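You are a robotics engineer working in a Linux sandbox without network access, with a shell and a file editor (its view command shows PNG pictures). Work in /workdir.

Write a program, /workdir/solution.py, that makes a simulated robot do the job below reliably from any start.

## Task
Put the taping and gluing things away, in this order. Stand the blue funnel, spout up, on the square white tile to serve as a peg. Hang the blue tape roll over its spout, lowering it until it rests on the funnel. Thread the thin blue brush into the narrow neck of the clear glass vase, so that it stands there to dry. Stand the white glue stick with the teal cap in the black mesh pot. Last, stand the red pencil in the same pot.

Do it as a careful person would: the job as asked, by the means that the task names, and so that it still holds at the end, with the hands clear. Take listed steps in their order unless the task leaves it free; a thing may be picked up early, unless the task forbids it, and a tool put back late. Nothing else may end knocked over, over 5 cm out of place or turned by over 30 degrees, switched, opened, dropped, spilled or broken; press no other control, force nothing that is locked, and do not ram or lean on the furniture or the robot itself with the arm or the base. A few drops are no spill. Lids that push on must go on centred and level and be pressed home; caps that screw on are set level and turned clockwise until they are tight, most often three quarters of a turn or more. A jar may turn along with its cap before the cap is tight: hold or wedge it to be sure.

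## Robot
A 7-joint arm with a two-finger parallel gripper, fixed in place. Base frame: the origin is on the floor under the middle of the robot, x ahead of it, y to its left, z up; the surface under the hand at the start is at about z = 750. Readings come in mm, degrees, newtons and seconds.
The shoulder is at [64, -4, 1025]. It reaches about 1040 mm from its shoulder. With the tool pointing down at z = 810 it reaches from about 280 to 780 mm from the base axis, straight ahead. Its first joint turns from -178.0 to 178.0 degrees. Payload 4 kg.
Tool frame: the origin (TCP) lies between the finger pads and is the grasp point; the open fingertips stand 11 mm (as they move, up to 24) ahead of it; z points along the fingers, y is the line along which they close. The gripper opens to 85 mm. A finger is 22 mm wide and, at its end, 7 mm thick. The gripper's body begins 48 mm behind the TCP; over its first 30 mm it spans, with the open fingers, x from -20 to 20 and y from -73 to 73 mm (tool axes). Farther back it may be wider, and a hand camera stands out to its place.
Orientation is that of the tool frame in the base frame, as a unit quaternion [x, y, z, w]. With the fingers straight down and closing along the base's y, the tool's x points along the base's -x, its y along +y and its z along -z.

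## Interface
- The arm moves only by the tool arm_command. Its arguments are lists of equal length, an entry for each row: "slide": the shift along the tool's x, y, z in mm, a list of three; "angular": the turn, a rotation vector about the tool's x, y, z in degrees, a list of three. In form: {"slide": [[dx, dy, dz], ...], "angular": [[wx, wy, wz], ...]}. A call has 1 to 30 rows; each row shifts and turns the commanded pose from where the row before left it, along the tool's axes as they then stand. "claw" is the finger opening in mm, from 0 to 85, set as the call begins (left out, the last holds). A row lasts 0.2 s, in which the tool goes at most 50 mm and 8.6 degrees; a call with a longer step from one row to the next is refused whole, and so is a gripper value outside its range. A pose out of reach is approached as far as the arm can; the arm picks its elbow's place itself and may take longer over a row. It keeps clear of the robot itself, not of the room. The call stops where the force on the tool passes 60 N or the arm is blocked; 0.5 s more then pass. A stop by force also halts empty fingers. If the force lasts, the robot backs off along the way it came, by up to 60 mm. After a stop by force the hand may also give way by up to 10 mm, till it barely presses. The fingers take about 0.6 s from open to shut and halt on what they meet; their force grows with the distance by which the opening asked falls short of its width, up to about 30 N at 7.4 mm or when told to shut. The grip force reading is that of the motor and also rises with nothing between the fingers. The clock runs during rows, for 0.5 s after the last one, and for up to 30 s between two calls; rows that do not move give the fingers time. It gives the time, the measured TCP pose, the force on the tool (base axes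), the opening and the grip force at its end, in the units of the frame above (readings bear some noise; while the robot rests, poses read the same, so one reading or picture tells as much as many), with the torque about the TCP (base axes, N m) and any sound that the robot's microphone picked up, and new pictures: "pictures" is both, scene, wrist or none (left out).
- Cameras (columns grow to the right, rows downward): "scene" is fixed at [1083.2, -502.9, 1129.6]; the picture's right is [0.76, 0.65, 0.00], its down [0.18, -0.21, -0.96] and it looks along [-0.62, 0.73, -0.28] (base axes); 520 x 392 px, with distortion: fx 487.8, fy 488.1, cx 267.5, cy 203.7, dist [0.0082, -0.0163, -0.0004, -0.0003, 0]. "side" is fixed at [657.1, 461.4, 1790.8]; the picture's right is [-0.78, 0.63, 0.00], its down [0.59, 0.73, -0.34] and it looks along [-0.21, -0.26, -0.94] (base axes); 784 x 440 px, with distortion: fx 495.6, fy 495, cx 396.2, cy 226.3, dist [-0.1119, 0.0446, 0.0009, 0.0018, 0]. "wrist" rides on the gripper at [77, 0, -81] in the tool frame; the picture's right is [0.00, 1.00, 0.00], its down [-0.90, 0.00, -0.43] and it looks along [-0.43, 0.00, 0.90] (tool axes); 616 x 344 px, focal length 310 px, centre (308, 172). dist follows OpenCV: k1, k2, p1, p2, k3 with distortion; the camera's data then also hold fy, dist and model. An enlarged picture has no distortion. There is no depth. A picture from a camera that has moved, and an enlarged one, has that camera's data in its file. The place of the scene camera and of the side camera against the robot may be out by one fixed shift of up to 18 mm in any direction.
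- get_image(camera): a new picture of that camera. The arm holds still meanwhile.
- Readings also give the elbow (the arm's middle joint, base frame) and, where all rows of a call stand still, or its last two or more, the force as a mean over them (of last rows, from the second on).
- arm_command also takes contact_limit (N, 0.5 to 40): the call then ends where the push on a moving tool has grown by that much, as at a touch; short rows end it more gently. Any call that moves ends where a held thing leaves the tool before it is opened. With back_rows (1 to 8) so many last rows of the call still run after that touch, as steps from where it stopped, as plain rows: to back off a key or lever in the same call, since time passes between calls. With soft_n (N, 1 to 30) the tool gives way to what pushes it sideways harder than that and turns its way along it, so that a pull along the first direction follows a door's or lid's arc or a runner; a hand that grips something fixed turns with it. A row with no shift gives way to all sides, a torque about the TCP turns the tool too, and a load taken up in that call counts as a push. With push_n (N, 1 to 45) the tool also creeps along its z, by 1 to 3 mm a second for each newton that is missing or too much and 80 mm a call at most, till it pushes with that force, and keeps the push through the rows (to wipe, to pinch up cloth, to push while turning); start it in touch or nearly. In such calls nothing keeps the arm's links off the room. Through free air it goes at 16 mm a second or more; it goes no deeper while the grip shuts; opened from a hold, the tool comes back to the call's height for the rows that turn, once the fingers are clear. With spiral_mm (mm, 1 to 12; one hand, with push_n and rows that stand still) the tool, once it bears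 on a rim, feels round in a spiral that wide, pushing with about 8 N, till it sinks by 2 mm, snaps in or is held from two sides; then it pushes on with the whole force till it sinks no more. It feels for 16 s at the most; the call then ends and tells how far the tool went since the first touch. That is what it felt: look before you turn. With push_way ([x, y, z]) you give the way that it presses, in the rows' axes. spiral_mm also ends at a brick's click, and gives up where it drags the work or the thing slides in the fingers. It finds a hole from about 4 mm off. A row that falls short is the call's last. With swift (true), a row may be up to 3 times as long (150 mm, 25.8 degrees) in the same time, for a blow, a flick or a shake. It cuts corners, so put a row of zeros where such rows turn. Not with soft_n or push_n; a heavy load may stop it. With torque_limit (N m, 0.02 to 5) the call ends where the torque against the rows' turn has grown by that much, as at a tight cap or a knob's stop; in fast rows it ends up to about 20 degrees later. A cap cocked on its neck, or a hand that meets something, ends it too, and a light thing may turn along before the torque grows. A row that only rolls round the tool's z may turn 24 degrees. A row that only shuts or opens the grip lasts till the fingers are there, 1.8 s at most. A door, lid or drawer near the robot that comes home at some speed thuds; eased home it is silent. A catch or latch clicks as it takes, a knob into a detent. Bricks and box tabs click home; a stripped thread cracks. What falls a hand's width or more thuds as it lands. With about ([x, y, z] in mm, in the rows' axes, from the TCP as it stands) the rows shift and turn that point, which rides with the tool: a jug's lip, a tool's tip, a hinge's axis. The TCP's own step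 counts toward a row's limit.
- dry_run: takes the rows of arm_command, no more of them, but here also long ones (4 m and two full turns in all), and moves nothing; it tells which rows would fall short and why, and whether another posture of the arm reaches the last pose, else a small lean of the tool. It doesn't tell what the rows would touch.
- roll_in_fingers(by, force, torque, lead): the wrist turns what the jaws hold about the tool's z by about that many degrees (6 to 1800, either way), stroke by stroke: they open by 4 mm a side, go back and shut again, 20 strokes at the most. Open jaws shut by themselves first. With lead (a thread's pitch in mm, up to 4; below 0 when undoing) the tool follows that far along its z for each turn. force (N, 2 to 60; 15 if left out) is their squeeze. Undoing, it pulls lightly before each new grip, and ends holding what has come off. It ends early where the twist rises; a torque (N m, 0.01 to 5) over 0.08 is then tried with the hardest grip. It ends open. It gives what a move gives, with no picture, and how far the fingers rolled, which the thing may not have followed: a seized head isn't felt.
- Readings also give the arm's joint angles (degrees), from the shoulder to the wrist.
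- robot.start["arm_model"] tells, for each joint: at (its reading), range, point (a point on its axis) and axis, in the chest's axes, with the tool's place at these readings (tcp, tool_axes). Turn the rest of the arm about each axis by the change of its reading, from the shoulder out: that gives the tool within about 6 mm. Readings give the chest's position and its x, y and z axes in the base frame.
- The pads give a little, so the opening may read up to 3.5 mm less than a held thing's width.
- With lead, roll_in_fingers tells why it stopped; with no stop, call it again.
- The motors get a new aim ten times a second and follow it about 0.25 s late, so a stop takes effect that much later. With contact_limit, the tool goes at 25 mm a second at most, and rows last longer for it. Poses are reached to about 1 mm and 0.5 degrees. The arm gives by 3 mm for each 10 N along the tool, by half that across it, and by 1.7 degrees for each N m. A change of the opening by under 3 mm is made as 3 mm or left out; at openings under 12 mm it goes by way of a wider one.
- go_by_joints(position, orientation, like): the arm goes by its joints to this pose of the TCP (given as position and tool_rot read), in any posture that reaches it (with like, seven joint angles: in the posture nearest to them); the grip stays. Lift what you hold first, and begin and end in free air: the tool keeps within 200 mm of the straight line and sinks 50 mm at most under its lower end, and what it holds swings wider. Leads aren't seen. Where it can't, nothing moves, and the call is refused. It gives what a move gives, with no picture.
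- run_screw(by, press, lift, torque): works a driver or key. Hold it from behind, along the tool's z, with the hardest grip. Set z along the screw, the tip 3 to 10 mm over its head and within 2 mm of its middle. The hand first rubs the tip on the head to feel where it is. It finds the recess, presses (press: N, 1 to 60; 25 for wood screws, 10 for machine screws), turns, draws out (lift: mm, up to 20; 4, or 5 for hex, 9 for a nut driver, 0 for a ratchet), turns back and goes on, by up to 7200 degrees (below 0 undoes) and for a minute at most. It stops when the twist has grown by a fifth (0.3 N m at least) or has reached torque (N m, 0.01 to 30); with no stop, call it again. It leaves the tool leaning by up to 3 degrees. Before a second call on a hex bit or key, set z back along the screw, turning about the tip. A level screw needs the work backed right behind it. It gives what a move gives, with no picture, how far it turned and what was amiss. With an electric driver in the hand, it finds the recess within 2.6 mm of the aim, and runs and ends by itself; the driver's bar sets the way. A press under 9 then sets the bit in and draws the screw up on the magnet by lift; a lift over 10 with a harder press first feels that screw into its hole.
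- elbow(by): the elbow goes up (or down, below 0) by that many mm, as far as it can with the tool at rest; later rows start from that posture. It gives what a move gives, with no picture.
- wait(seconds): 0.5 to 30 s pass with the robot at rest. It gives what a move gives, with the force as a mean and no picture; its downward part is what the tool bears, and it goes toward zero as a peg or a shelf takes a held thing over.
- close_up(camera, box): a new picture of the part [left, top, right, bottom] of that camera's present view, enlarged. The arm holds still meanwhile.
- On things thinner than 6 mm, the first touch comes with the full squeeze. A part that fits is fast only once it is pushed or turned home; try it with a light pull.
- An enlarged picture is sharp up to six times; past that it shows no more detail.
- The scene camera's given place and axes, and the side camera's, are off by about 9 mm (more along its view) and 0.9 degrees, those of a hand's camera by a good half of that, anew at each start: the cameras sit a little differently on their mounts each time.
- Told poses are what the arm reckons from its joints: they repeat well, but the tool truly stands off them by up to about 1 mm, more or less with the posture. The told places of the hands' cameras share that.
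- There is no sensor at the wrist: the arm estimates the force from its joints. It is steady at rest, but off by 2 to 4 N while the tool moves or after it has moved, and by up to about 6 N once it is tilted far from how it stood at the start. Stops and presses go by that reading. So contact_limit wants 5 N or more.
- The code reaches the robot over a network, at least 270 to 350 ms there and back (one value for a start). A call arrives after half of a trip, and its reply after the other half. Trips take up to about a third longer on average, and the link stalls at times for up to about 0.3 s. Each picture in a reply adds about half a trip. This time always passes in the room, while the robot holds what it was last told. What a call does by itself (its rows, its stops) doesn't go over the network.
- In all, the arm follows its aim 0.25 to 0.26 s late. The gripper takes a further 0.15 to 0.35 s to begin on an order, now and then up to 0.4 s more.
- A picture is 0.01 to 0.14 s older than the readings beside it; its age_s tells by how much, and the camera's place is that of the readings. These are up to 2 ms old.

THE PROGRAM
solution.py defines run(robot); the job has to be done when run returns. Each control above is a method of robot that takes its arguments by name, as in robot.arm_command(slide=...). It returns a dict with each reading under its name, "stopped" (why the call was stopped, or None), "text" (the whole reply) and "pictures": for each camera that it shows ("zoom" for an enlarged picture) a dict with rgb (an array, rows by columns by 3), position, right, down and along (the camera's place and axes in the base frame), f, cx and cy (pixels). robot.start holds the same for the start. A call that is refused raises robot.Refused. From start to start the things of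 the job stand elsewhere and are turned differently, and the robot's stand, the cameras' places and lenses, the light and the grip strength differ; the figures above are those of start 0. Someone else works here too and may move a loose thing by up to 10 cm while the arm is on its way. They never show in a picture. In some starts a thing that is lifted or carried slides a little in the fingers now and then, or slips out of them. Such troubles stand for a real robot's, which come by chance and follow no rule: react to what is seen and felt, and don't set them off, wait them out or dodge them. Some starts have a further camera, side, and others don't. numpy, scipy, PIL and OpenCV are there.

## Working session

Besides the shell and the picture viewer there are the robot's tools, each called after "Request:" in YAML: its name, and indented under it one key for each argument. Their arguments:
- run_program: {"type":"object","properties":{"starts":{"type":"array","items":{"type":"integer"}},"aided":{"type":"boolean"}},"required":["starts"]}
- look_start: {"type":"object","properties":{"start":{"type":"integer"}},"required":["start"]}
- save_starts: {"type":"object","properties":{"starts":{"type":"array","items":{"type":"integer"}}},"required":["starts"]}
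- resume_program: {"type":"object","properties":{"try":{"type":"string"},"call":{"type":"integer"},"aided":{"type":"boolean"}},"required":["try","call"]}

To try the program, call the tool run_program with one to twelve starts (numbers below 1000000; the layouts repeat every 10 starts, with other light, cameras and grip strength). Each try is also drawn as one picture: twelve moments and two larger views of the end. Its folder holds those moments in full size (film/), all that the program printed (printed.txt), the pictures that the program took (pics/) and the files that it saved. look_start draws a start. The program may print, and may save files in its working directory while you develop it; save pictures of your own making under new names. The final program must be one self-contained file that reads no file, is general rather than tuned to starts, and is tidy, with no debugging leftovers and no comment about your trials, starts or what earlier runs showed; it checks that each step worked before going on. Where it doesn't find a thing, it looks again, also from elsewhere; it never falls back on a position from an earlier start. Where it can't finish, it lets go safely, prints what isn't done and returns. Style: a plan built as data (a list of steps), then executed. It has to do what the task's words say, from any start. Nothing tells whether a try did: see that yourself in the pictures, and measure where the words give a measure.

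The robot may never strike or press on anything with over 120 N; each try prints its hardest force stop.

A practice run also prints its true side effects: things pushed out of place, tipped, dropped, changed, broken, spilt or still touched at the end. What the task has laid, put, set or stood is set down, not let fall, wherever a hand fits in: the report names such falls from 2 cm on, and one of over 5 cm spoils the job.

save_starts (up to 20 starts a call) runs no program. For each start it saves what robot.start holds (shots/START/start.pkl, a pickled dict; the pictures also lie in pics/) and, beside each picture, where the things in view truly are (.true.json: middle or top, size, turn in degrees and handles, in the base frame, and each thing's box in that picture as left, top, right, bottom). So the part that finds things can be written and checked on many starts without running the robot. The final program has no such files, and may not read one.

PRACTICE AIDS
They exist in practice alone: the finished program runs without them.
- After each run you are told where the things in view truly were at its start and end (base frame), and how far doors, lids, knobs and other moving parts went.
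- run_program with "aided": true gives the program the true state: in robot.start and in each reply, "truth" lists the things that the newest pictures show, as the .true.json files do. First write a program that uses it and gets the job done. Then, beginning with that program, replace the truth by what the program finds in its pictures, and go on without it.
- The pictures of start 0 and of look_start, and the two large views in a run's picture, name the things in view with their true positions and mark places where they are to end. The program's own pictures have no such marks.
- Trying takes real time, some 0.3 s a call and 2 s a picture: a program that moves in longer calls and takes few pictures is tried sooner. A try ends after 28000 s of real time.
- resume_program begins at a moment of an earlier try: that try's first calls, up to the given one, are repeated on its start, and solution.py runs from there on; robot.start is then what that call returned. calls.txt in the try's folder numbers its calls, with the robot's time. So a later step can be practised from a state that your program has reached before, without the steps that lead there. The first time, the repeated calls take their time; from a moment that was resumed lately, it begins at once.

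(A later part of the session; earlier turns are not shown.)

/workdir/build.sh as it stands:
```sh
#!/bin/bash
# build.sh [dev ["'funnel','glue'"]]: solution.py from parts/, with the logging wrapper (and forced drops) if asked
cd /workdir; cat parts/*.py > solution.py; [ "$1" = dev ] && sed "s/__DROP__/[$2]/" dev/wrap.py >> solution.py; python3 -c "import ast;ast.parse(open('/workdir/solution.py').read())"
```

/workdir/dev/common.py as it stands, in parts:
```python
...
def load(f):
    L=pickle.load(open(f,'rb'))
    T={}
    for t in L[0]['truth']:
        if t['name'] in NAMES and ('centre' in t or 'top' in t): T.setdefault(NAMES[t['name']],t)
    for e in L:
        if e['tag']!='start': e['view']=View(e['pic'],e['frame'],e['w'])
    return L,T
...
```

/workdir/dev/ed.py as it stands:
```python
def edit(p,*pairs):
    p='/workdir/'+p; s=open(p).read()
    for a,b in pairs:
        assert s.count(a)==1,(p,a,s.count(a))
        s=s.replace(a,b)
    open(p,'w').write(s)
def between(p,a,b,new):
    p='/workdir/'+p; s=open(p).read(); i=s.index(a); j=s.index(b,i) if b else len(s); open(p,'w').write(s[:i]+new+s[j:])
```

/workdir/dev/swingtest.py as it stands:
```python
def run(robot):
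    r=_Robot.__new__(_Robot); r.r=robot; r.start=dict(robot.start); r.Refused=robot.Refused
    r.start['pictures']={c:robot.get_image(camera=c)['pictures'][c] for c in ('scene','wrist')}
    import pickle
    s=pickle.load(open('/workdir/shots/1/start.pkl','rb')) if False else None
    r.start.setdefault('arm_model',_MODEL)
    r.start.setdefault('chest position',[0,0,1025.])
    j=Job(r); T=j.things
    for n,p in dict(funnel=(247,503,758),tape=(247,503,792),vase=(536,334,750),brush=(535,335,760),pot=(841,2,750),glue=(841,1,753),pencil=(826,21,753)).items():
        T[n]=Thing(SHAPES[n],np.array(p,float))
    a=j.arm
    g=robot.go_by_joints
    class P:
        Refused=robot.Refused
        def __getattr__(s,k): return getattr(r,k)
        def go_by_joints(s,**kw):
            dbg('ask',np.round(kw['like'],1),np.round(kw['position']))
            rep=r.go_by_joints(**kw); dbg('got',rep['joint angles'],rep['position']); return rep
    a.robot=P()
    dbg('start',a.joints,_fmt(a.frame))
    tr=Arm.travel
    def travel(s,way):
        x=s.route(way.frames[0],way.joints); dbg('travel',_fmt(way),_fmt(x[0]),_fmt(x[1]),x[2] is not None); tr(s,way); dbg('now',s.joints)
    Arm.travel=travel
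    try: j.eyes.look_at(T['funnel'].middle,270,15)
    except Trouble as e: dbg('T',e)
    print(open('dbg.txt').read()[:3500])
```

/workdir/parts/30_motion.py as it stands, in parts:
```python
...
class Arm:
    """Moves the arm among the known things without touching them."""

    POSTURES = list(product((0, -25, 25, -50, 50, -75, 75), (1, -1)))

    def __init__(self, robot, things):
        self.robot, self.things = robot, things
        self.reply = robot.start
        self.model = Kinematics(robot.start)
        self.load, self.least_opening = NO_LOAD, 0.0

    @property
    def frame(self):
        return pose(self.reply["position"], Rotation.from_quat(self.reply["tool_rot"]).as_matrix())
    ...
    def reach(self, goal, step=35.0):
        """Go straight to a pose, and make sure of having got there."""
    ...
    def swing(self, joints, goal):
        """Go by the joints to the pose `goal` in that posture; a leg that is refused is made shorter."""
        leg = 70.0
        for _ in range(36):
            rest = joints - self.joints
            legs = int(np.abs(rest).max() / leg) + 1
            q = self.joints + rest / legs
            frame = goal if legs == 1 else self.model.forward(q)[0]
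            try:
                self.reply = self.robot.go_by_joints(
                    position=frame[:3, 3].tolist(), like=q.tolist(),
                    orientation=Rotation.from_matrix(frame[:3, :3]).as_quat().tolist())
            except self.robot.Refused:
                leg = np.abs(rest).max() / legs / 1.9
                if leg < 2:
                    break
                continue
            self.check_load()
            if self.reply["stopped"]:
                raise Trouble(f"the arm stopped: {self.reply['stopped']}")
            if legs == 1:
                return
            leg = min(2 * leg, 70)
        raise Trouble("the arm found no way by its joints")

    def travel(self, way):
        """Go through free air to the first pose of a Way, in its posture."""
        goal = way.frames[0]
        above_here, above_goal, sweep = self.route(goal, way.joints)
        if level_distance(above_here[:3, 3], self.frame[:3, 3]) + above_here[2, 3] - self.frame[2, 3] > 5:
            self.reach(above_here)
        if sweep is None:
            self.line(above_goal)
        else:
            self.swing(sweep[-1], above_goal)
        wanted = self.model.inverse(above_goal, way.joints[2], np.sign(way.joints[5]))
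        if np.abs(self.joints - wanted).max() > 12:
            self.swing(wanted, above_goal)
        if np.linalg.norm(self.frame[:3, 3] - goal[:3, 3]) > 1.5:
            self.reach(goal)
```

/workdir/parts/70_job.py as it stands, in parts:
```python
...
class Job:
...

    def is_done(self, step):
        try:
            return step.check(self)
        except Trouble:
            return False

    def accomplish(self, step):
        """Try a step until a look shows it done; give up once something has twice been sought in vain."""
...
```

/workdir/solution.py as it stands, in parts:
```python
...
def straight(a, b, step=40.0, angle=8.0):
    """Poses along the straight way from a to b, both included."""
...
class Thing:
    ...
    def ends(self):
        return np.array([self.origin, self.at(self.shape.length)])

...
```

Request:
resume_program:
  try: "026_start51"
  call: 213
  aided: true

```text
start 51: the program ran to its end; ended at 442 s after 39 calls; force stops 0; side effects: none; picture: runs/028_start51/film.png
truly, at the start (base frame, mm): funnel middle [365.0, 644.0, 812.0], turned -49.0 degrees; ceramic tile top [247.0, 502.0, 758.0], turned -45.0 degrees; masking tape middle [375.0, 307.0, 762.0], turned -176.0 degrees; glue brush middle [704.0, 51.0, 755.0], turned 56.0 degrees; bud vase middle [536.0, 334.0, 825.0], turned 31.0 degrees; glue stick middle [527.0, 135.0, 798.0], turned -136.0 degrees; pen pot middle [841.0, 2.0, 799.0], turned -41.0 degrees; pencil middle [655.0, 161.0, 754.0], turned 169.0 degrees
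truly, at the end (base frame, mm): funnel middle [258.0, 501.0, 820.0], turned -9.0 degrees; ceramic tile top [247.0, 502.0, 758.0], turned -45.0 degrees; masking tape middle [247.0, 503.0, 805.0], turned -143.0 degrees; glue brush middle [535.0, 335.0, 875.0], turned -7.0 degrees; bud vase middle [536.0, 334.0, 825.0], turned 31.0 degrees; glue stick middle [841.0, 1.0, 802.0], turned -111.0 degrees; pen pot middle [841.0, 2.0, 799.0], turned -41.0 degrees; pencil middle [822.0, 27.0, 840.0], turned 132.0 degrees; ceramic tile middle [247.0, 502.0, 754.0], turned -45.0 degrees; dish of fabric glue middle [522.0, 451.0, 756.0], turned -45.0 degrees
truly, parts that move: lighter trigger slides from 0 (shut) to 8 (open) mm: -0 at the start, -0 to -0 on the way, -0 at the end
446. 969.]
[6 419s]    REFUSED go_by_joints it found no way there; nothing moved
[6 419s] ask [  85.2   15.4   -9.6  118.4 -126.2  -39.2   86.1] [181. 441. 959.]
[7 421s] got [82.9, 15.6, -12.4, 118.2, -125.5, -39.9, 85.4] [180.2, 441.3, 959.1]
[7 421s] ask [  92.4   13.6    0.   118.6 -129.3  -36.    88.6] [181. 446. 969.]
[8 421s]    REFUSED go_by_joints it found no way there; nothing moved
[8 421s] ask [  87.7   14.6   -6.2  118.4 -127.4  -37.9   87. ] [181. 443. 964.]
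[9 421s]    REFUSED go_by_joints it found no way there; nothing moved
[9 421s] ask [  85.3   15.1   -9.3  118.3 -126.5  -38.9   86.2] [180. 442. 961.]
[10 423s] got [82.6, 15.3, -12.6, 118.2, -125.7, -39.7, 85.5] [179.8, 442.0, 961.3]
[10 423s] ask [  87.5   14.4   -6.3  118.4 -127.5  -37.8   87. ] [180. 444. 965.]
[11 423s]    REFUSED go_by_joints it found no way there; nothing moved
[11 423s] ask [  85.1   14.9   -9.4  118.3 -126.6  -38.8   86.3] [180. 443. 963.]
[12 424s] got [82.4, 15.1, -12.6, 118.3, -125.6, -39.2, 85.5] [180.4, 443.1, 962.4]
[12 424s] ask [  87.4   14.3   -6.3  118.5 -127.5  -37.6   87. ] [180. 444. 965.]
[13 424s]    REFUSED go_by_joints it found no way there; nothing moved
[13 424s] ask [  84.9   14.7   -9.4  118.4 -126.5  -38.4   86.3] [180. 444. 963.]
[14 425s] got [82.3, 15.0, -12.7, 118.0, -125.9, -39.5, 85.8] [179.8, 443.8, 963.6]
[14 425s] ask [  87.4   14.3   -6.4  118.3 -127.6  -37.7   87.2] [181. 445. 966.]
[15 427s] got [87.5, 14.2, -5.9, 118.2, -128.3, -37.5, 88.0] [180.9, 444.4, 965.9]
[15 427s] ask [  92.4   13.6    0.   118.6 -129.3  -36.    88.6] [181. 446. 969.]
[16 427s]    REFUSED go_by_joints it found no way there; nothing moved
[16 427s] ask [  90.    13.9   -3.   118.4 -128.8  -36.7   88.3] [181. 445. 968.]
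[17 428s] got [87.3, 13.9, -6.0, 118.2, -128.4, -37.2, 88.0] [180.2, 445.3, 968.0]
[17 428s] ask [  92.4   13.6    0.   118.6 -129.3  -36.    88.6] [181. 446. 969.]
[18 428s]    REFUSED go_by_joints it found no way there; nothing moved
[18 428s] ask [  89.9   13.7   -3.   118.4 -128.9  -36.6   88.3] [181. 446. 969.]
[19 430s] got [87.1, 13.9, -6.0, 118.1, -128.6, -37.3, 88.5] [181.1, 445.8, 968.8]
[19 430s] ask [  92.4   13.6    0.   118.6 -129.3  -36.    88.6] [181. 446. 969.]
[20 430s]    REFUSED go_by_joints it found no way there; nothing moved
[20 430s] ask [  89.8   13.7   -3.   118.4 -129.   -36.6   88.5] [181. 445. 969.]
[21 431s] got [87.1, 13.9, -6.0, 118.1, -128.6, -37.3, 88.4] [181.1, 445.8, 968.8]
[21 431s] ask [  92.4   13.6
```

```bash
cd /workdir
head -22 runs/028_start51/dbg.txt | cut -c1-260; ./build.sh; cmp solution.py dev/solution_clean1.py && echo "clean again"
```

```text
[0 0s] start [ -23.2   46.4  -41.    47.  -156.1  -72.4   76.8] F[ 757.2  -55.2 1056.2] z[ 36.  11. -93.]
[0 0s] travel Way#46 F[181.1 445.7 969.4] z[ 44.  37. -82.] q[  92.   14.    0.  119. -129.  -36.   89.] c5 F[ 757.2  -55.2 1056.2] z[ 36.  11. -93.] F[181.1 445.7 969.4] z[ 44.  37. -82.] False
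[1 414s] ask [  92.4   13.6    0.   118.6 -129.3  -36.    88.6] [181. 446. 969.]
[2 414s]    REFUSED go_by_joints it found no way there; nothing moved
[2 414s] ask [  69.    20.1  -31.7  117.8 -118.9  -47.5   80. ] [179. 436. 945.]
[3 417s] got [67.7, 20.4, -33.2, 117.8, -118.3, -47.8, 79.5] [178.6, 435.5, 944.5]
[3 417s] ask [  92.4   13.6    0.   118.6 -129.3  -36.    88.6] [181. 446. 969.]
[4 417s]    REFUSED go_by_joints it found no way there; nothing moved
[4 417s] ask [  80.1   17.   -16.6  118.2 -123.8  -41.9   84. ] [180. 438. 952.]
[5 419s] got [77.9, 17.2, -19.2, 118.1, -123.1, -42.5, 83.6] [179.9, 438.2, 951.7]
[5 419s] ask [  92.4   13.6    0.   118.6 -129.3  -36.    88.6] [181. 446. 969.]
[6 419s]    REFUSED go_by_joints it found no way there; nothing moved
[6 419s] ask [  85.2   15.4   -9.6  118.4 -126.2  -39.2   86.1] [181. 441. 959.]
[7 421s] got [82.9, 15.6, -12.4, 118.2, -125.5, -39.9, 85.4] [180.2, 441.3, 959.1]
[7 421s] ask [  92.4   13.6    0.   118.6 -129.3  -36.    88.6] [181. 446. 969.]
[8 421s]    REFUSED go_by_joints it found no way there; nothing moved
[8 421s] ask [  87.7   14.6   -6.2  118.4 -127.4  -37.9   87. ] [181. 443. 964.]
[9 421s]    REFUSED go_by_joints it found no way there; nothing moved
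[9 421s] ask [  85.3   15.1   -9.3  118.3 -126.5  -38.9   86.2] [180. 442. 961.]
[10 423s] got [82.6, 15.3, -12.6, 118.2, -125.7, -39.7, 85.5] [179.8, 442.0, 961.3]
[10 423s] ask [  87.5   14.4   -6.3  118.4 -127.5  -37.8   87. ] [180. 444. 965.]
[11 423s]    REFUSED go_by_joints it found no way there; nothing moved
clean again
```

```bash
cd /workdir; python - <<'E'
exec(open('dev/ed.py').read())
edit('parts/30_motion.py',('''        """Go by the joints to the pose `goal` in that posture; a leg that is refused is made shorter."""
''','''        """Go by the joints to the pose `goal` in that posture.

        A leg that is refused is made shorter; if only a little is left, that is gone straight.
        """
'''),('''            except self.robot.Refused:
                leg = np.abs(rest).max() / legs / 1.9
''','''            except self.robot.Refused:
                if np.abs(rest).max() < self.SAME_POSTURE:
                    return self.reach(goal)
                leg = np.abs(rest).max() / legs / 1.9
'''),('''        if np.abs(self.joints - wanted).max() > 12:''','''        if np.abs(self.joints - wanted).max() > self.SAME_POSTURE:'''),
('''    POSTURES = list(product((0, -25, 25, -50, 50, -75, 75), (1, -1)))
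''','''    POSTURES = list(product((0, -25, 25, -50, 50, -75, 75), (1, -1)))
    SAME_POSTURE = 12.0     # the most by which a joint may differ
'''))
edit('parts/70_job.py',('''    def is_done(self, step):
        try:
            return step.check(self)
        except Trouble:
            return False
''','''    def is_done(self, step):
        """Whether a fresh look shows the step done; a look that can't be had is tried once more."""
        for _ in range(2):
            with suppress(Trouble):
                return step.check(self)
        return False
'''))
E
./build.sh dev; python - <<'E'
import pickle
s=pickle.load(open('/workdir/shots/0/start.pkl','rb'))
open('/workdir/solution.py','a').write('\n_MODEL=%r\n'%s['arm_model']+open('/workdir/dev/swingtest.py').read().replace("[:3500]","[-900:]"))
E
```

```text
(no output)
```

Request:
resume_program:
  try: "026_start51"
  call: 213
  aided: true

```text
start 51: the program ran to its end; ended at 423 s after 12 calls; force stops 0; side effects: none; picture: runs/029_start51/film.png
truly, at the start (base frame, mm): funnel middle [365.0, 644.0, 812.0], turned -49.0 degrees; ceramic tile top [247.0, 502.0, 758.0], turned -45.0 degrees; masking tape middle [375.0, 307.0, 762.0], turned -176.0 degrees; glue brush middle [704.0, 51.0, 755.0], turned 56.0 degrees; bud vase middle [536.0, 334.0, 825.0], turned 31.0 degrees; glue stick middle [527.0, 135.0, 798.0], turned -136.0 degrees; pen pot middle [841.0, 2.0, 799.0], turned -41.0 degrees; pencil middle [655.0, 161.0, 754.0], turned 169.0 degrees
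truly, at the end (base frame, mm): funnel middle [258.0, 501.0, 820.0], turned -9.0 degrees; masking tape middle [247.0, 503.0, 805.0], turned -143.0 degrees; glue brush middle [535.0, 335.0, 875.0], turned -7.0 degrees; bud vase middle [536.0, 334.0, 825.0], turned 31.0 degrees; glue stick middle [841.0, 1.0, 802.0], turned -111.0 degrees; pen pot middle [841.0, 2.0, 799.0], turned -41.0 degrees; pencil middle [822.0, 27.0, 840.0], turned 132.0 degrees; ceramic tile middle [247.0, 502.0, 754.0], turned -45.0 degrees; dish of fabric glue middle [522.0, 451.0, 756.0], turned -45.0 degrees
truly, parts that move: lighter trigger slides from 0 (shut) to 8 (open) mm: -0 at the start, -0 to -0 on the way, -0 at the end
3.2, 117.8, -118.2, -47.7, 79.4] [178.3, 436.6, 944.7]
[3 417s] ask [  92.5   13.6    0.   118.5 -129.3  -36.    88.5] [181. 446. 969.]
[4 417s]    REFUSED go_by_joints it found no way there; nothing moved
[4 417s] ask [  80.1   17.1  -16.6  118.2 -123.8  -41.9   84. ] [179. 438. 951.]
[5 419s] got [77.9, 17.4, -19.3, 118.2, -122.8, -42.4, 83.1] [179.5, 438.5, 950.8]
[5 419s] ask [  92.5   13.6    0.   118.5 -129.3  -36.    88.5] [181. 446. 969.]
[6 419s]    REFUSED go_by_joints it found no way there; nothing moved
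[6 419s] ask [  85.2   15.5   -9.6  118.4 -126.1  -39.2   85.8] [180. 441. 958.]
[7 421s] got [83.3, 15.7, -11.8, 118.2, -125.8, -39.7, 85.8] [180.1, 441.6, 958.2]
[7 421s] ask [  92.5   13.6    0.   118.5 -129.3  -36.    88.5] [181. 446. 969.]
[8 421s]    REFUSED go_by_joints it found no way there; nothing moved
[9 422s] now [  82.9   14.2  -11.7  118.5 -125.1  -38.4   84.5]
```

```bash
cd /workdir; ./build.sh; cp solution.py dev/solution_clean2.py; grep -c "_LOG\|dbg\|open(" solution.py; awk 'length>120' solution.py | wc -l; diff dev/solution_clean1.py solution.py
```

```text
0
0
211a212
>     SAME_POSTURE = 12.0     # the most by which a joint may differ
371c372,375
<         """Go by the joints to the pose `goal` in that posture; a leg that is refused is made shorter."""
---
>         """Go by the joints to the pose `goal` in that posture.
> 
>         A leg that is refused is made shorter; if only a little is left, that is gone straight.
>         """
382a387,388
>                 if np.abs(rest).max() < self.SAME_POSTURE:
>                     return self.reach(goal)
406c412
<         if np.abs(self.joints - wanted).max() > 12:
---
>         if np.abs(self.joints - wanted).max() > self.SAME_POSTURE:
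1459,1462c1465,1469
<         try:
<             return step.check(self)
<         except Trouble:
<             return False
---
>         """Whether a fresh look shows the step done; a look that can't be had is tried once more."""
>         for _ in range(2):
>             with suppress(Trouble):
>                 return step.check(self)
>         return False
```

Request:
run_program:
  starts: [52,53,54,55,56,57,58,59,60,61]

```text
start 52: the program ran to its end; ended at 421 s after 213 calls; force stops 0; side effects: none; picture: runs/030_start52/film.png
truly, at the start (base frame, mm): funnel middle [365.0, 672.0, 812.0], turned 170.0 degrees; ceramic tile top [247.0, 502.0, 758.0], turned -45.0 degrees; masking tape middle [416.0, 410.0, 762.0], turned -47.0 degrees; glue brush middle [694.0, 295.0, 755.0], turned -37.0 degrees; bud vase middle [497.0, 321.0, 825.0], turned -165.0 degrees; glue stick middle [532.0, 175.0, 798.0], turned 141.0 degrees; pen pot middle [737.0, -96.0, 799.0], turned 45.0 degrees; pencil middle [752.0, 43.0, 754.0], turned 108.0 degrees
truly, at the end (base frame, mm): funnel middle [238.0, 500.0, 820.0], turned -150.0 degrees; ceramic tile top [247.0, 502.0, 758.0], turned -45.0 degrees; masking tape middle [246.0, 505.0, 805.0], turned -42.0 degrees; glue brush middle [498.0, 320.0, 875.0], turned 75.0 degrees; bud vase middle [497.0, 321.0, 825.0], turned -165.0 degrees; glue stick middle [738.0, -96.0, 802.0], turned 152.0 degrees; pen pot middle [737.0, -96.0, 799.0], turned 45.0 degrees; pencil middle [705.0, -95.0, 840.0], turned -177.0 degrees; petal tray middle [884.0, -176.0, 759.0], turned -45.0 degrees; lighter trigger middle [1016.0, 9.0, 760.0], slid to -0.0 (shut 0.0, open 8.0); long lighter middle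 [999.0, 13.0, 760.0], turned -45.0 degrees
truly, parts that move: lighter trigger slides from 0 (shut) to 8 (open) mm: -0 at the start, -0 to -0 on the way, -0 at the end
Done: stand the funnel on the tile.
Done: hang the tape over the funnel.
Done: thread the brush into the vase.
Done: stand the glue stick in the pot.
Done: stand the pencil in the pot.

start 53: the program ran to its end; ended at 424 s after 212 calls; force stops 0; side effects: none; picture: runs/030_start53/film.png
truly, at the start (base frame, mm): funnel middle [541.0, 523.0, 812.0], turned 148.0 degrees; ceramic tile top [318.0, 431.0, 758.0], turned -45.0 degrees; masking tape middle [443.0, 256.0, 762.0], turned -43.0 degrees; glue brush middle [746.0, 217.0, 755.0], turned -48.0 degrees; bud vase middle [546.0, 193.0, 825.0], turned -144.0 degrees; glue stick middle [500.0, 371.0, 798.0], turned -3.0 degrees; pen pot middle [736.0, -140.0, 799.0], turned -134.0 degrees; pencil middle [625.0, 82.0, 754.0], turned 6.0 degrees; ceramic tile middle [318.0, 431.0, 754.0], turned -45.0 degrees
truly, at the end (base frame, mm): funnel middle [308.0, 429.0, 820.0], turned -158.0 degrees; ceramic tile top [318.0, 431.0, 758.0], turned -45.0 degrees; masking tape middle [317.0, 433.0, 803.0], turned -10.0 degrees; glue brush middle [546.0, 193.0, 875.0], turned -26.0 degrees; bud vase middle [546.0, 193.0, 825.0], turned -144.0 degrees; glue stick middle [737.0, -141.0, 802.0], turned -38.0 degrees; pen pot middle [736.0, -140.0, 799.0], turned -134.0 degrees; pencil middle [721.0, -113.0, 840.0], turned 118.0 degrees; small ball iron middle [885.0, 220.0, 763.0], turned -40.0 degrees; petal tray middle [955.0, -247.0, 759.0], turned -45.0 degrees
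Done: stand the funnel on the tile.
Done: hang the tape over the funnel.
Done: thread the brush into the vase.
Done: stand the glue stick in the pot.
Done: stand the pencil in the pot.

start 54: the program ran to its end; ended at 385 s after 195 calls; force stops 0; side effects: none; picture: runs/030_start54/film.png
truly, at the start (base frame, mm): funnel middle [411.0, 521.0, 812.0], turned -109.0 degrees; ceramic tile top [247.0, 361.0, 758.0], turned -45.0 degrees; masking tape middle [322.0, 178.0, 762.0], turned 42.0 degrees; glue brush middle [725.0, 8.0, 755.0], turned 145.0 degrees; bud vase middle [602.0, 157.0, 825.0], turned 179.0 degrees; glue stick middle [363.0, 91.0, 798.0], turned 129.0 degrees; pen pot middle [530.0, -26.0, 799.0], turned -7.0 degrees; pencil middle [680.0, -77.0, 754.0], turned 171.0 degrees
truly, at the end (base frame, mm): funnel middle [246.0, 351.0, 820.0], turned -79.0 degrees; ceramic tile top [247.0, 361.0, 758.0], turned -45.0 degrees; masking tape middle [244.0, 361.0, 805.0], turned 53.0 degrees; glue brush middle [602.0, 156.0, 875.0], turned 39.0 degrees; bud vase middle [602.0, 157.0, 825.0], turned 179.0 degrees; glue stick middle [529.0, -25.0, 802.0], turned 114.0 degrees; pen pot middle [530.0, -26.0, 799.0], turned -7.0 degrees; pencil middle [510.0, -52.0, 840.0], turned -115.0 degrees; brooch plate middle [582.0, 250.0, 751.0], turned -45.0 degrees
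truly, parts that move: lighter trigger slides from 0 (shut) to 8 (open) mm: -0 at the start, -0 to -0 on the way, -0 at the end
Done: stand the funnel on the tile.
Done: hang the tape over the funnel.
Done: thread the brush into the vase.
Done: stand the glue stick in the pot.
Done: stand the pencil in the pot.

start 55: the program ran to its end; ended at 405 s after 204 calls; force stops 0; side effects: none; picture: runs/030_start55/film.png
truly, at the start (base frame, mm): funnel middle [439.0, 495.0, 812.0], turned 115.0 degrees; ceramic tile top [247.0, 361.0, 758.0], turned -45.0 degrees; masking tape middle [332.0, 156.0, 762.0], turned -158.0 degrees; glue brush middle [590.0, 103.0, 755.0], turned 142.0 degrees; bud vase middle [472.0, 236.0, 825.0], turned -41.0 degrees; glue stick middle [489.0, 23.0, 798.0], turned 174.0 degrees; pen pot middle [723.0, -226.0, 799.0], turned -78.0 degrees; pencil middle [652.0, -143.0, 754.0], turned 64.0 degrees; ceramic tile middle [247.0, 361.0, 754.0], turned -45.0 degrees
truly, at the end (base frame, mm): funnel middle [250.0, 373.0, 820.0], turned 86.0 degrees; ceramic tile top [247.0, 361.0, 758.0], turned -45.0 degrees; masking tape middle [249.0, 363.0, 804.0], turned -174.0 degrees; glue brush middle [473.0, 235.0, 874.0], turned -150.0 degrees; bud vase middle [472.0, 236.0, 825.0], turned -41.0 degrees; glue stick middle [724.0, -226.0, 802.0], turned 99.0 degrees; pen pot middle [723.0, -226.0, 799.0], turned -78.0 degrees; pencil middle [692.0, -217.0, 840.0], turned 177.0 degrees; petal tray middle [884.0, -318.0, 759.0], turned -45.0 degrees
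truly, parts that move: lighter trigger slides from 0 (shut) to 8 (open) mm: -0 at the start, -0 to -0 on the way, -0 at the end
Done: stand the funnel on the tile.
Done: hang the tape over the funnel.
Done: thread the brush into the vase.
Done: stand the glue stick in the pot.
Done: stand the pencil in the pot.

start 56: the program ran to its end; ended at 488 s after 257 calls; force stops 0; side effects: none; picture: runs/030_start56/film.png
truly, at the start (base frame, mm): funnel middle [366.0, 609.0, 812.0], turned 61.0 degrees; ceramic tile top [212.0, 467.0, 758.0], turned -45.0 degrees; masking tape middle [392.0, 357.0, 762.0], turned 39.0 degrees; glue brush middle [661.0, 265.0, 755.0], turned 122.0 degrees; bud vase middle [557.0, 232.0, 825.0], turned 90.0 degrees; glue stick middle [324.0, 177.0, 798.0], turned 6.0 degrees; pen pot middle [651.0, -65.0, 799.0], turned -77.0 degrees; pencil middle [484.0, 53.0, 754.0], turned 146.0 degrees
truly, at the end (base frame, mm): funnel middle [222.0, 474.0, 820.0], turned 26.0 degrees; ceramic tile top [212.0, 467.0, 758.0], turned -45.0 degrees; masking tape middle [214.0, 470.0, 804.0], turned 35.0 degrees; glue brush middle [557.0, 231.0, 875.0], turned 133.0 degrees; bud vase middle [557.0, 232.0, 825.0], turned 90.0 degrees; glue stick middle [650.0, -63.0, 802.0], turned -94.0 degrees; pen pot middle [651.0, -65.0, 799.0], turned -77.0 degrees; pencil middle [636.0, -92.0, 840.0], turned -121.0 degrees; petal tray middle [849.0, -212.0, 759.0], turned -45.0 degrees
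truly, parts that move: lighter trigger slides from 0 (shut) to 8 (open) mm: -0 at the start, -0 to -0 on the way, -0 at the end
Trouble while trying to hang the tape over the funnel: it slipped out of the fingers.
Trouble while trying to stand the pencil in the pot: it slipped out of the fingers.
Done: stand the funnel on the tile.
Done: hang the tape over the funnel.
Done: thread the brush into the vase.
Done: stand the glue stick in the pot.
Done: stand the pencil in the pot.

start 57: the program ran to its end; ended at 412 s after 205 calls; force stops 0; side effects: none; picture: runs/030_start57/film.png
truly, at the start (base frame, mm): funnel middle [471.0, 442.0, 812.0], turned -149.0 degrees; ceramic tile top [247.0, 361.0, 758.0], turned -45.0 degrees; masking tape middle [415.0, 69.0, 762.0], turned 153.0 degrees; glue brush middle [810.0, 27.0, 755.0], turned 160.0 degrees; bud vase middle [606.0, 96.0, 825.0], turned -131.0 degrees; glue stick middle [542.0, 40.0, 798.0], turned -111.0 degrees; pen pot middle [656.0, -104.0, 799.0], turned 178.0 degrees; pencil middle [583.0, -44.0, 754.0], turned -135.0 degrees
truly, at the end (base frame, mm): funnel middle [240.0, 358.0, 820.0], turned -179.0 degrees; ceramic tile top [247.0, 361.0, 758.0], turned -45.0 degrees; masking tape middle [250.0, 359.0, 805.0], turned 168.0 degrees; glue brush middle [606.0, 95.0, 875.0], turned 40.0 degrees; bud vase middle [606.0, 96.0, 825.0], turned -131.0 degrees; glue stick middle [653.0, -99.0, 802.0], turned -158.0 degrees; pen pot middle [656.0, -104.0, 799.0], turned 179.0 degrees; pencil middle [661.0, -135.0, 840.0], turned -76.0 degrees; small ball iron middle [814.0, 150.0, 763.0], turned -40.0 degrees; silk petal middle [779.0, 236.0, 759.0], its own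 corners [[754.0, 238.0, 757.0], [777.0, 208.0, 757.0], [804.0, 245.0, 761.0], [777.0, 259.0, 757.0]], 100% lying open; silk petal middle [775.0, 237.0, 756.0], its own corners [[748.0, 240.0, 756.0], [776.0, 207.0, 756.0], [804.0, 238.0, 757.0], [777.0, 264.0, 756.0]], 100% lying open; brooch plate middle [582.0, 250.0, 751.0], turned -45.0 degrees; silk petal middle [828.0, 226.0, 757.0], its own corners [[804.0, 221.0, 758.0], [820.0, 201.0, 757.0], [853.0, 224.0, 757.0], [820.0, 257.0, 760.0]], 100% lying open; silk petal middle [805.0, 246.0, 756.0], its own corners [[780.0, 244.0, 756.0], [803.0, 219.0, 756.0], [826.0, 242.0, 757.0], [812.0, 276.0, 757.0]], 100% lying open; silk petal middle [738.0, 301.0, 756.0], its own corners [[711.0, 307.0, 757.0], [739.0, 274.0, 757.0], [772.0, 313.0, 756.0], [736.0, 328.0, 756.0]], 100% lying open
truly, parts that move: lighter trigger slides from 0 (shut) to 8 (open) mm: -0 at the start, -0 to -0 on the way, -0 at the end
Trouble while trying to stand the glue stick in the pot: it slipped out of the fingers.
Done: stand the funnel on the tile.
Done: hang the tape over the funnel.
Done: thread the brush into the vase.
Done: stand the glue stick in the pot.
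Done: stand the pencil in the pot.

start 58: the program ran to its end; ended at 430 s after 206 calls; force stops 0; side effects: none; picture: runs/030_start58/film.png
truly, at the start (base frame, mm): funnel middle [455.0, 550.0, 812.0], turned 37.0 degrees; ceramic tile top [247.0, 431.0, 758.0], turned -45.0 degrees; masking tape middle [402.0, 287.0, 762.0], turned 128.0 degrees; glue brush middle [772.0, 95.0, 755.0], turned -59.0 degrees; bud vase middle [572.0, 196.0, 825.0], turned -23.0 degrees; glue stick middle [657.0, 104.0, 798.0], turned 116.0 degrees; pen pot middle [704.0, -70.0, 799.0], turned -28.0 degrees; pencil middle [489.0, 234.0, 754.0], turned -136.0 degrees
truly, at the end (base frame, mm): funnel middle [255.0, 435.0, 820.0], turned -3.0 degrees; ceramic tile top [247.0, 431.0, 758.0], turned -45.0 degrees; masking tape middle [246.0, 436.0, 805.0], turned 135.0 degrees; glue brush middle [572.0, 195.0, 874.0], turned -42.0 degrees; bud vase middle [572.0, 196.0, 825.0], turned -23.0 degrees; glue stick middle [703.0, -70.0, 802.0], turned 97.0 degrees; pen pot middle [704.0, -70.0, 799.0], turned -28.0 degrees; pencil middle [703.0, -102.0, 840.0], turned -97.0 degrees; petal tray middle [884.0, -247.0, 759.0], turned -45.0 degrees
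truly, parts that move: lighter trigger slides from 0 (shut) to 8 (open) mm: -0 at the start, -0 to -0 on the way, -0 at the end
Done: stand the funnel on the tile.
Done: hang the tape over the funnel.
Done: thread the brush into the vase.
Done: stand the glue stick in the pot.
Done: stand the pencil in the pot.

start 59: the program ran to its end; ended at 411 s after 211 calls; force stops 0; side effects: none; picture: runs/030_start59/film.png
truly, at the start (base frame, mm): funnel middle [452.0, 577.0, 812.0], turned 46.0 degrees; ceramic tile top [283.0, 467.0, 758.0], turned -45.0 degrees; masking tape middle [364.0, 267.0, 762.0], turned 23.0 degrees; glue brush middle [812.0, 154.0, 755.0], turned -74.0 degrees; bud vase middle [694.0, 275.0, 825.0], turned -153.0 degrees; glue stick middle [627.0, 130.0, 798.0], turned 26.0 degrees; pen pot middle [800.0, -7.0, 799.0], turned 52.0 degrees; pencil middle [602.0, 21.0, 754.0], turned 118.0 degrees; ceramic tile middle [283.0, 467.0, 754.0], turned -45.0 degrees
truly, at the end (base frame, mm): funnel middle [288.0, 475.0, 820.0], turned 77.0 degrees; ceramic tile top [283.0, 467.0, 758.0], turned -45.0 degrees; masking tape middle [286.0, 465.0, 803.0], turned 16.0 degrees; glue brush middle [694.0, 275.0, 875.0], turned 9.0 degrees; bud vase middle [694.0, 275.0, 825.0], turned -153.0 degrees; glue stick middle [800.0, -8.0, 802.0], turned 1.0 degrees; pen pot middle [800.0, -7.0, 799.0], turned 52.0 degrees; pencil middle [791.0, 23.0, 840.0], turned 103.0 degrees; small ball iron middle [849.0, 256.0, 763.0], turned -40.0 degrees; silk petal middle [815.0, 342.0, 759.0], its own corners [[789.0, 344.0, 757.0], [812.0, 314.0, 757.0], [839.0, 351.0, 761.0], [813.0, 365.0, 757.0]], 100% lying open; silk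 petal middle [810.0, 343.0, 756.0], its own corners [[784.0, 346.0, 756.0], [812.0, 314.0, 756.0], [839.0, 344.0, 757.0], [813.0, 370.0, 756.0]], 100% lying open; silk petal middle [864.0, 332.0, 757.0], its own corners [[840.0, 327.0, 758.0], [855.0, 307.0, 757.0], [889.0, 331.0, 757.0], [855.0, 363.0, 760.0]], 100% lying open; silk petal middle [840.0, 352.0, 756.0], its own corners [[816.0, 351.0, 756.0], [838.0, 326.0, 756.0], [861.0, 348.0, 757.0], [847.0, 382.0, 757.0]], 100% lying open; petal tray middle [919.0, -212.0, 759.0], turned -45.0 degrees; long lighter middle [1035.0, -22.0, 760.0], turned -45.0 degrees
truly, parts that move: lighter trigger slides from 0 (shut) to 8 (open) mm: -0 at the start, -0 to -0 on the way, -0 at the end
Done: stand the funnel on the tile.
Done: hang the tape over the funnel.
Done: thread the brush into the vase.
Done: stand the glue stick in the pot.
Done: stand the pencil in the pot.

start 60: the program ran to its end; ended at 382 s after 197 calls; force stops 0; side effects: none; picture: runs/030_start60/film.png
truly, at the start (base frame, mm): funnel middle [381.0, 562.0, 812.0], turned -136.0 degrees; ceramic tile top [283.0, 396.0, 758.0], turned -45.0 degrees; masking tape middle [385.0, 191.0, 762.0], turned 20.0 degrees; glue brush middle [786.0, 9.0, 755.0], turned -105.0 degrees; bud vase middle [589.0, 200.0, 825.0], turned 64.0 degrees; glue stick middle [444.0, 103.0, 798.0], turned -77.0 degrees; pen pot middle [749.0, -190.0, 799.0], turned 47.0 degrees; pencil middle [590.0, 34.0, 754.0], turned 6.0 degrees
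truly, at the end (base frame, mm): funnel middle [280.0, 384.0, 820.0], turned -106.0 degrees; ceramic tile top [283.0, 396.0, 758.0], turned -45.0 degrees; masking tape middle [282.0, 394.0, 804.0], turned 25.0 degrees; glue brush middle [588.0, 201.0, 875.0], turned -17.0 degrees; bud vase middle [589.0, 200.0, 825.0], turned 64.0 degrees; glue stick middle [750.0, -190.0, 802.0], turned -48.0 degrees; pen pot middle [749.0, -190.0, 799.0], turned 47.0 degrees; pencil middle [719.0, -180.0, 840.0], turned 156.0 degrees; petal tray middle [919.0, -283.0, 759.0], turned -45.0 degrees; long lighter middle [1035.0, -93.0, 760.0], turned -45.0 degrees
truly, parts that move: lighter trigger slides from 0 (shut) to 8 (open) mm: -0 at the start, -0 to -0 on the way, -0 at the end
Done: stand the funnel on the tile.
Done: hang the tape over the funnel.
Done: thread the brush into the vase.
Done: stand the glue stick in the pot.
Done: stand the pencil in the pot.

start 61: the program ran to its end; ended at 477 s after 238 calls; force stops 0; side effects: none; picture: runs/030_start61/film.png
truly, at the start (base frame, mm): funnel middle [365.0, 644.0, 812.0], turned -49.0 degrees; ceramic tile top [247.0, 502.0, 758.0], turned -45.0 degrees; masking tape middle [375.0, 307.0, 762.0], turned -176.0 degrees; glue brush middle [704.0, 51.0, 755.0], turned 56.0 degrees; bud vase middle [536.0, 334.0, 825.0], turned 31.0 degrees; glue stick middle [527.0, 135.0, 798.0], turned -136.0 degrees; pen pot middle [841.0, 2.0, 799.0], turned -41.0 degrees; pencil middle [655.0, 161.0, 754.0], turned 169.0 degrees
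truly, at the end (base frame, mm): funnel middle [257.0, 504.0, 820.0], turned -9.0 degrees; ceramic tile top [247.0, 502.0, 758.0], turned -45.0 degrees; masking tape middle [246.0, 505.0, 804.0], turned -166.0 degrees; glue brush middle [535.0, 335.0, 875.0], turned -1.0 degrees; bud vase middle [536.0, 334.0, 825.0], turned 31.0 degrees; glue stick middle [841.0, 4.0, 802.0], turned -116.0 degrees; pen pot middle [841.0, 2.0, 799.0], turned -41.0 degrees; pencil middle [814.0, -14.0, 840.0], turned -154.0 degrees; petal tray middle [884.0, -177.0, 759.0], turned -45.0 degrees; long lighter middle [999.0, 13.0, 760.0], turned -45.0 degrees; lighter trigger middle [1016.0, 9.0, 760.0], slid to -0.0 (shut 0.0, open 8.0); water bowl middle [1143.0, -132.0, 778.0], turned -45.0 degrees
truly, parts that move: lighter trigger slides from 0 (shut) to 8 (open) mm: -0 at the start, -0 to -0 on the way, -0 at the end
Trouble while trying to hang the tape over the funnel: the fingers missed the tape.
Done: stand the funnel on the tile.
Done: hang the tape over the funnel.
Done: thread the brush into the vase.
Done: stand the glue stick in the pot.
Done: stand the pencil in the pot.
```

```bash
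cd /workdir
cmp solution.py runs/030_start61/solution.py && echo "identical to the tried file"; grep -nE "truth|open\(|pickle|dbg|start [0-9]" solution.py; grep -n "^import\|^from" solution.py
python - <<'E'
import cv2,glob,numpy as np,re
ims=[]
for s in range(52,62):
    f=sorted(glob.glob(f'/workdir/runs/030_start{s}/film/*.png'))[-1]
    im=cv2.resize(cv2.imread(f),(400,300)); cv2.putText(im,str(s),(5,20),0,0.7,(0,255,255),2); ims.append(im)
ims+= [ims[0]*0]*2
cv2.imwrite('/workdir/v/ends.jpg',np.vstack([np.hstack(ims[i:i+4]) for i in (0,4,8)]))
fs=[f for f in sorted(glob.glob('/workdir/runs/030_start61/pics/*_wrist.png')) if int(re.findall(r'(\d+)_wrist',f)[0])>=60][:12]
ims=[]
for f in fs:
    im=cv2.resize(cv2.imread(f),(360,200)); cv2.putText(im,f.split('/')[-1][:3],(5,18),0,0.55,(0,255,255),2); ims.append(im)
cv2.imwrite('/workdir/v/m.jpg',np.vstack([np.hstack(ims[i:i+4]) for i in (0,4,8)]))
E
```

```text
identical to the tried file
7:from contextlib import suppress
8:from dataclasses import dataclass, field
9:from itertools import product
11:import cv2
12:import numpy as np
13:from scipy.optimize import least_squares
14:from scipy.spatial.transform import Rotation
```

View /workdir/v/ends.jpg

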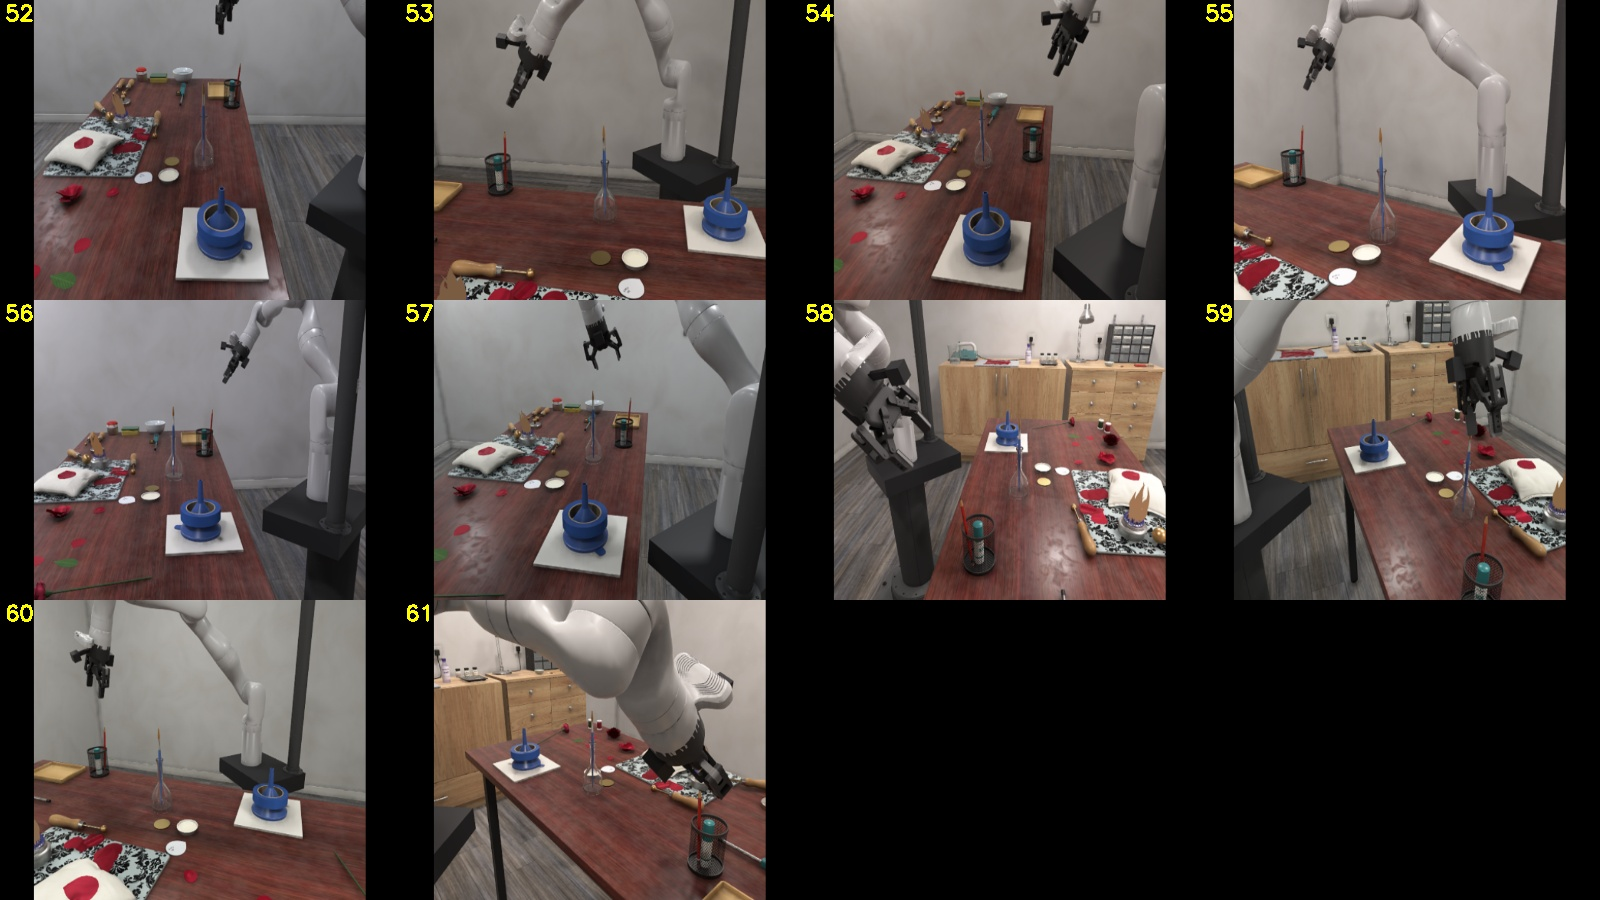

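View /workdir/v/m.jpg

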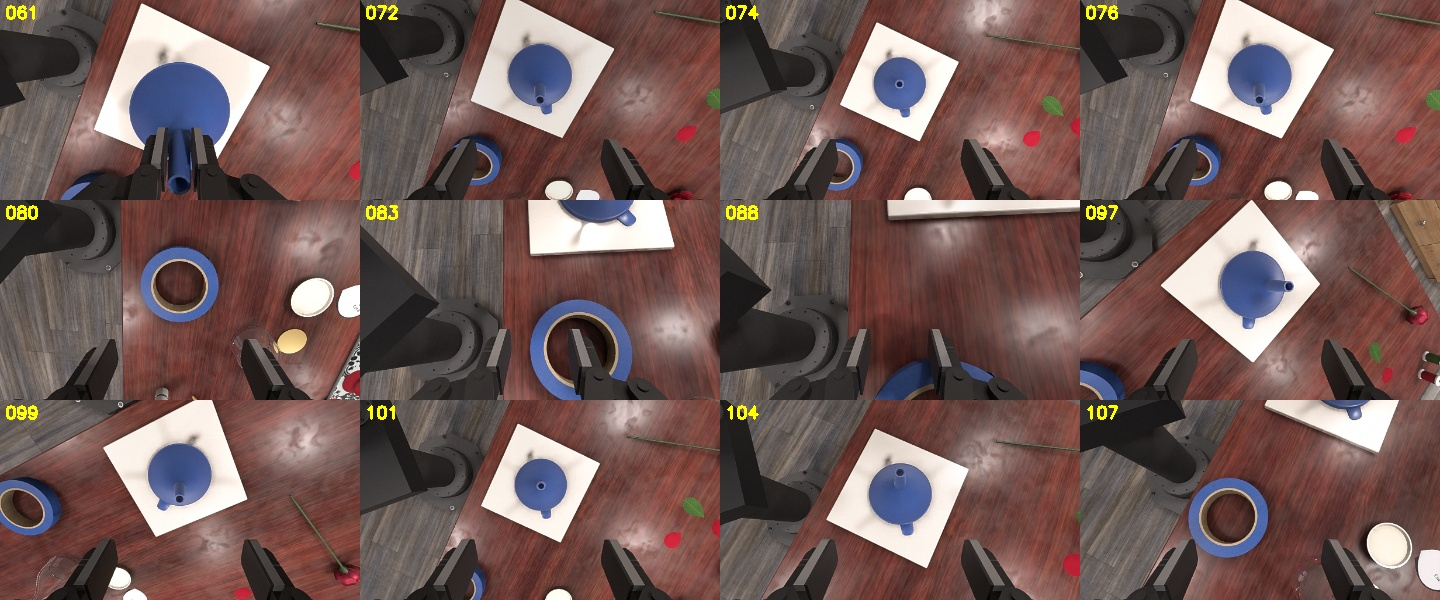

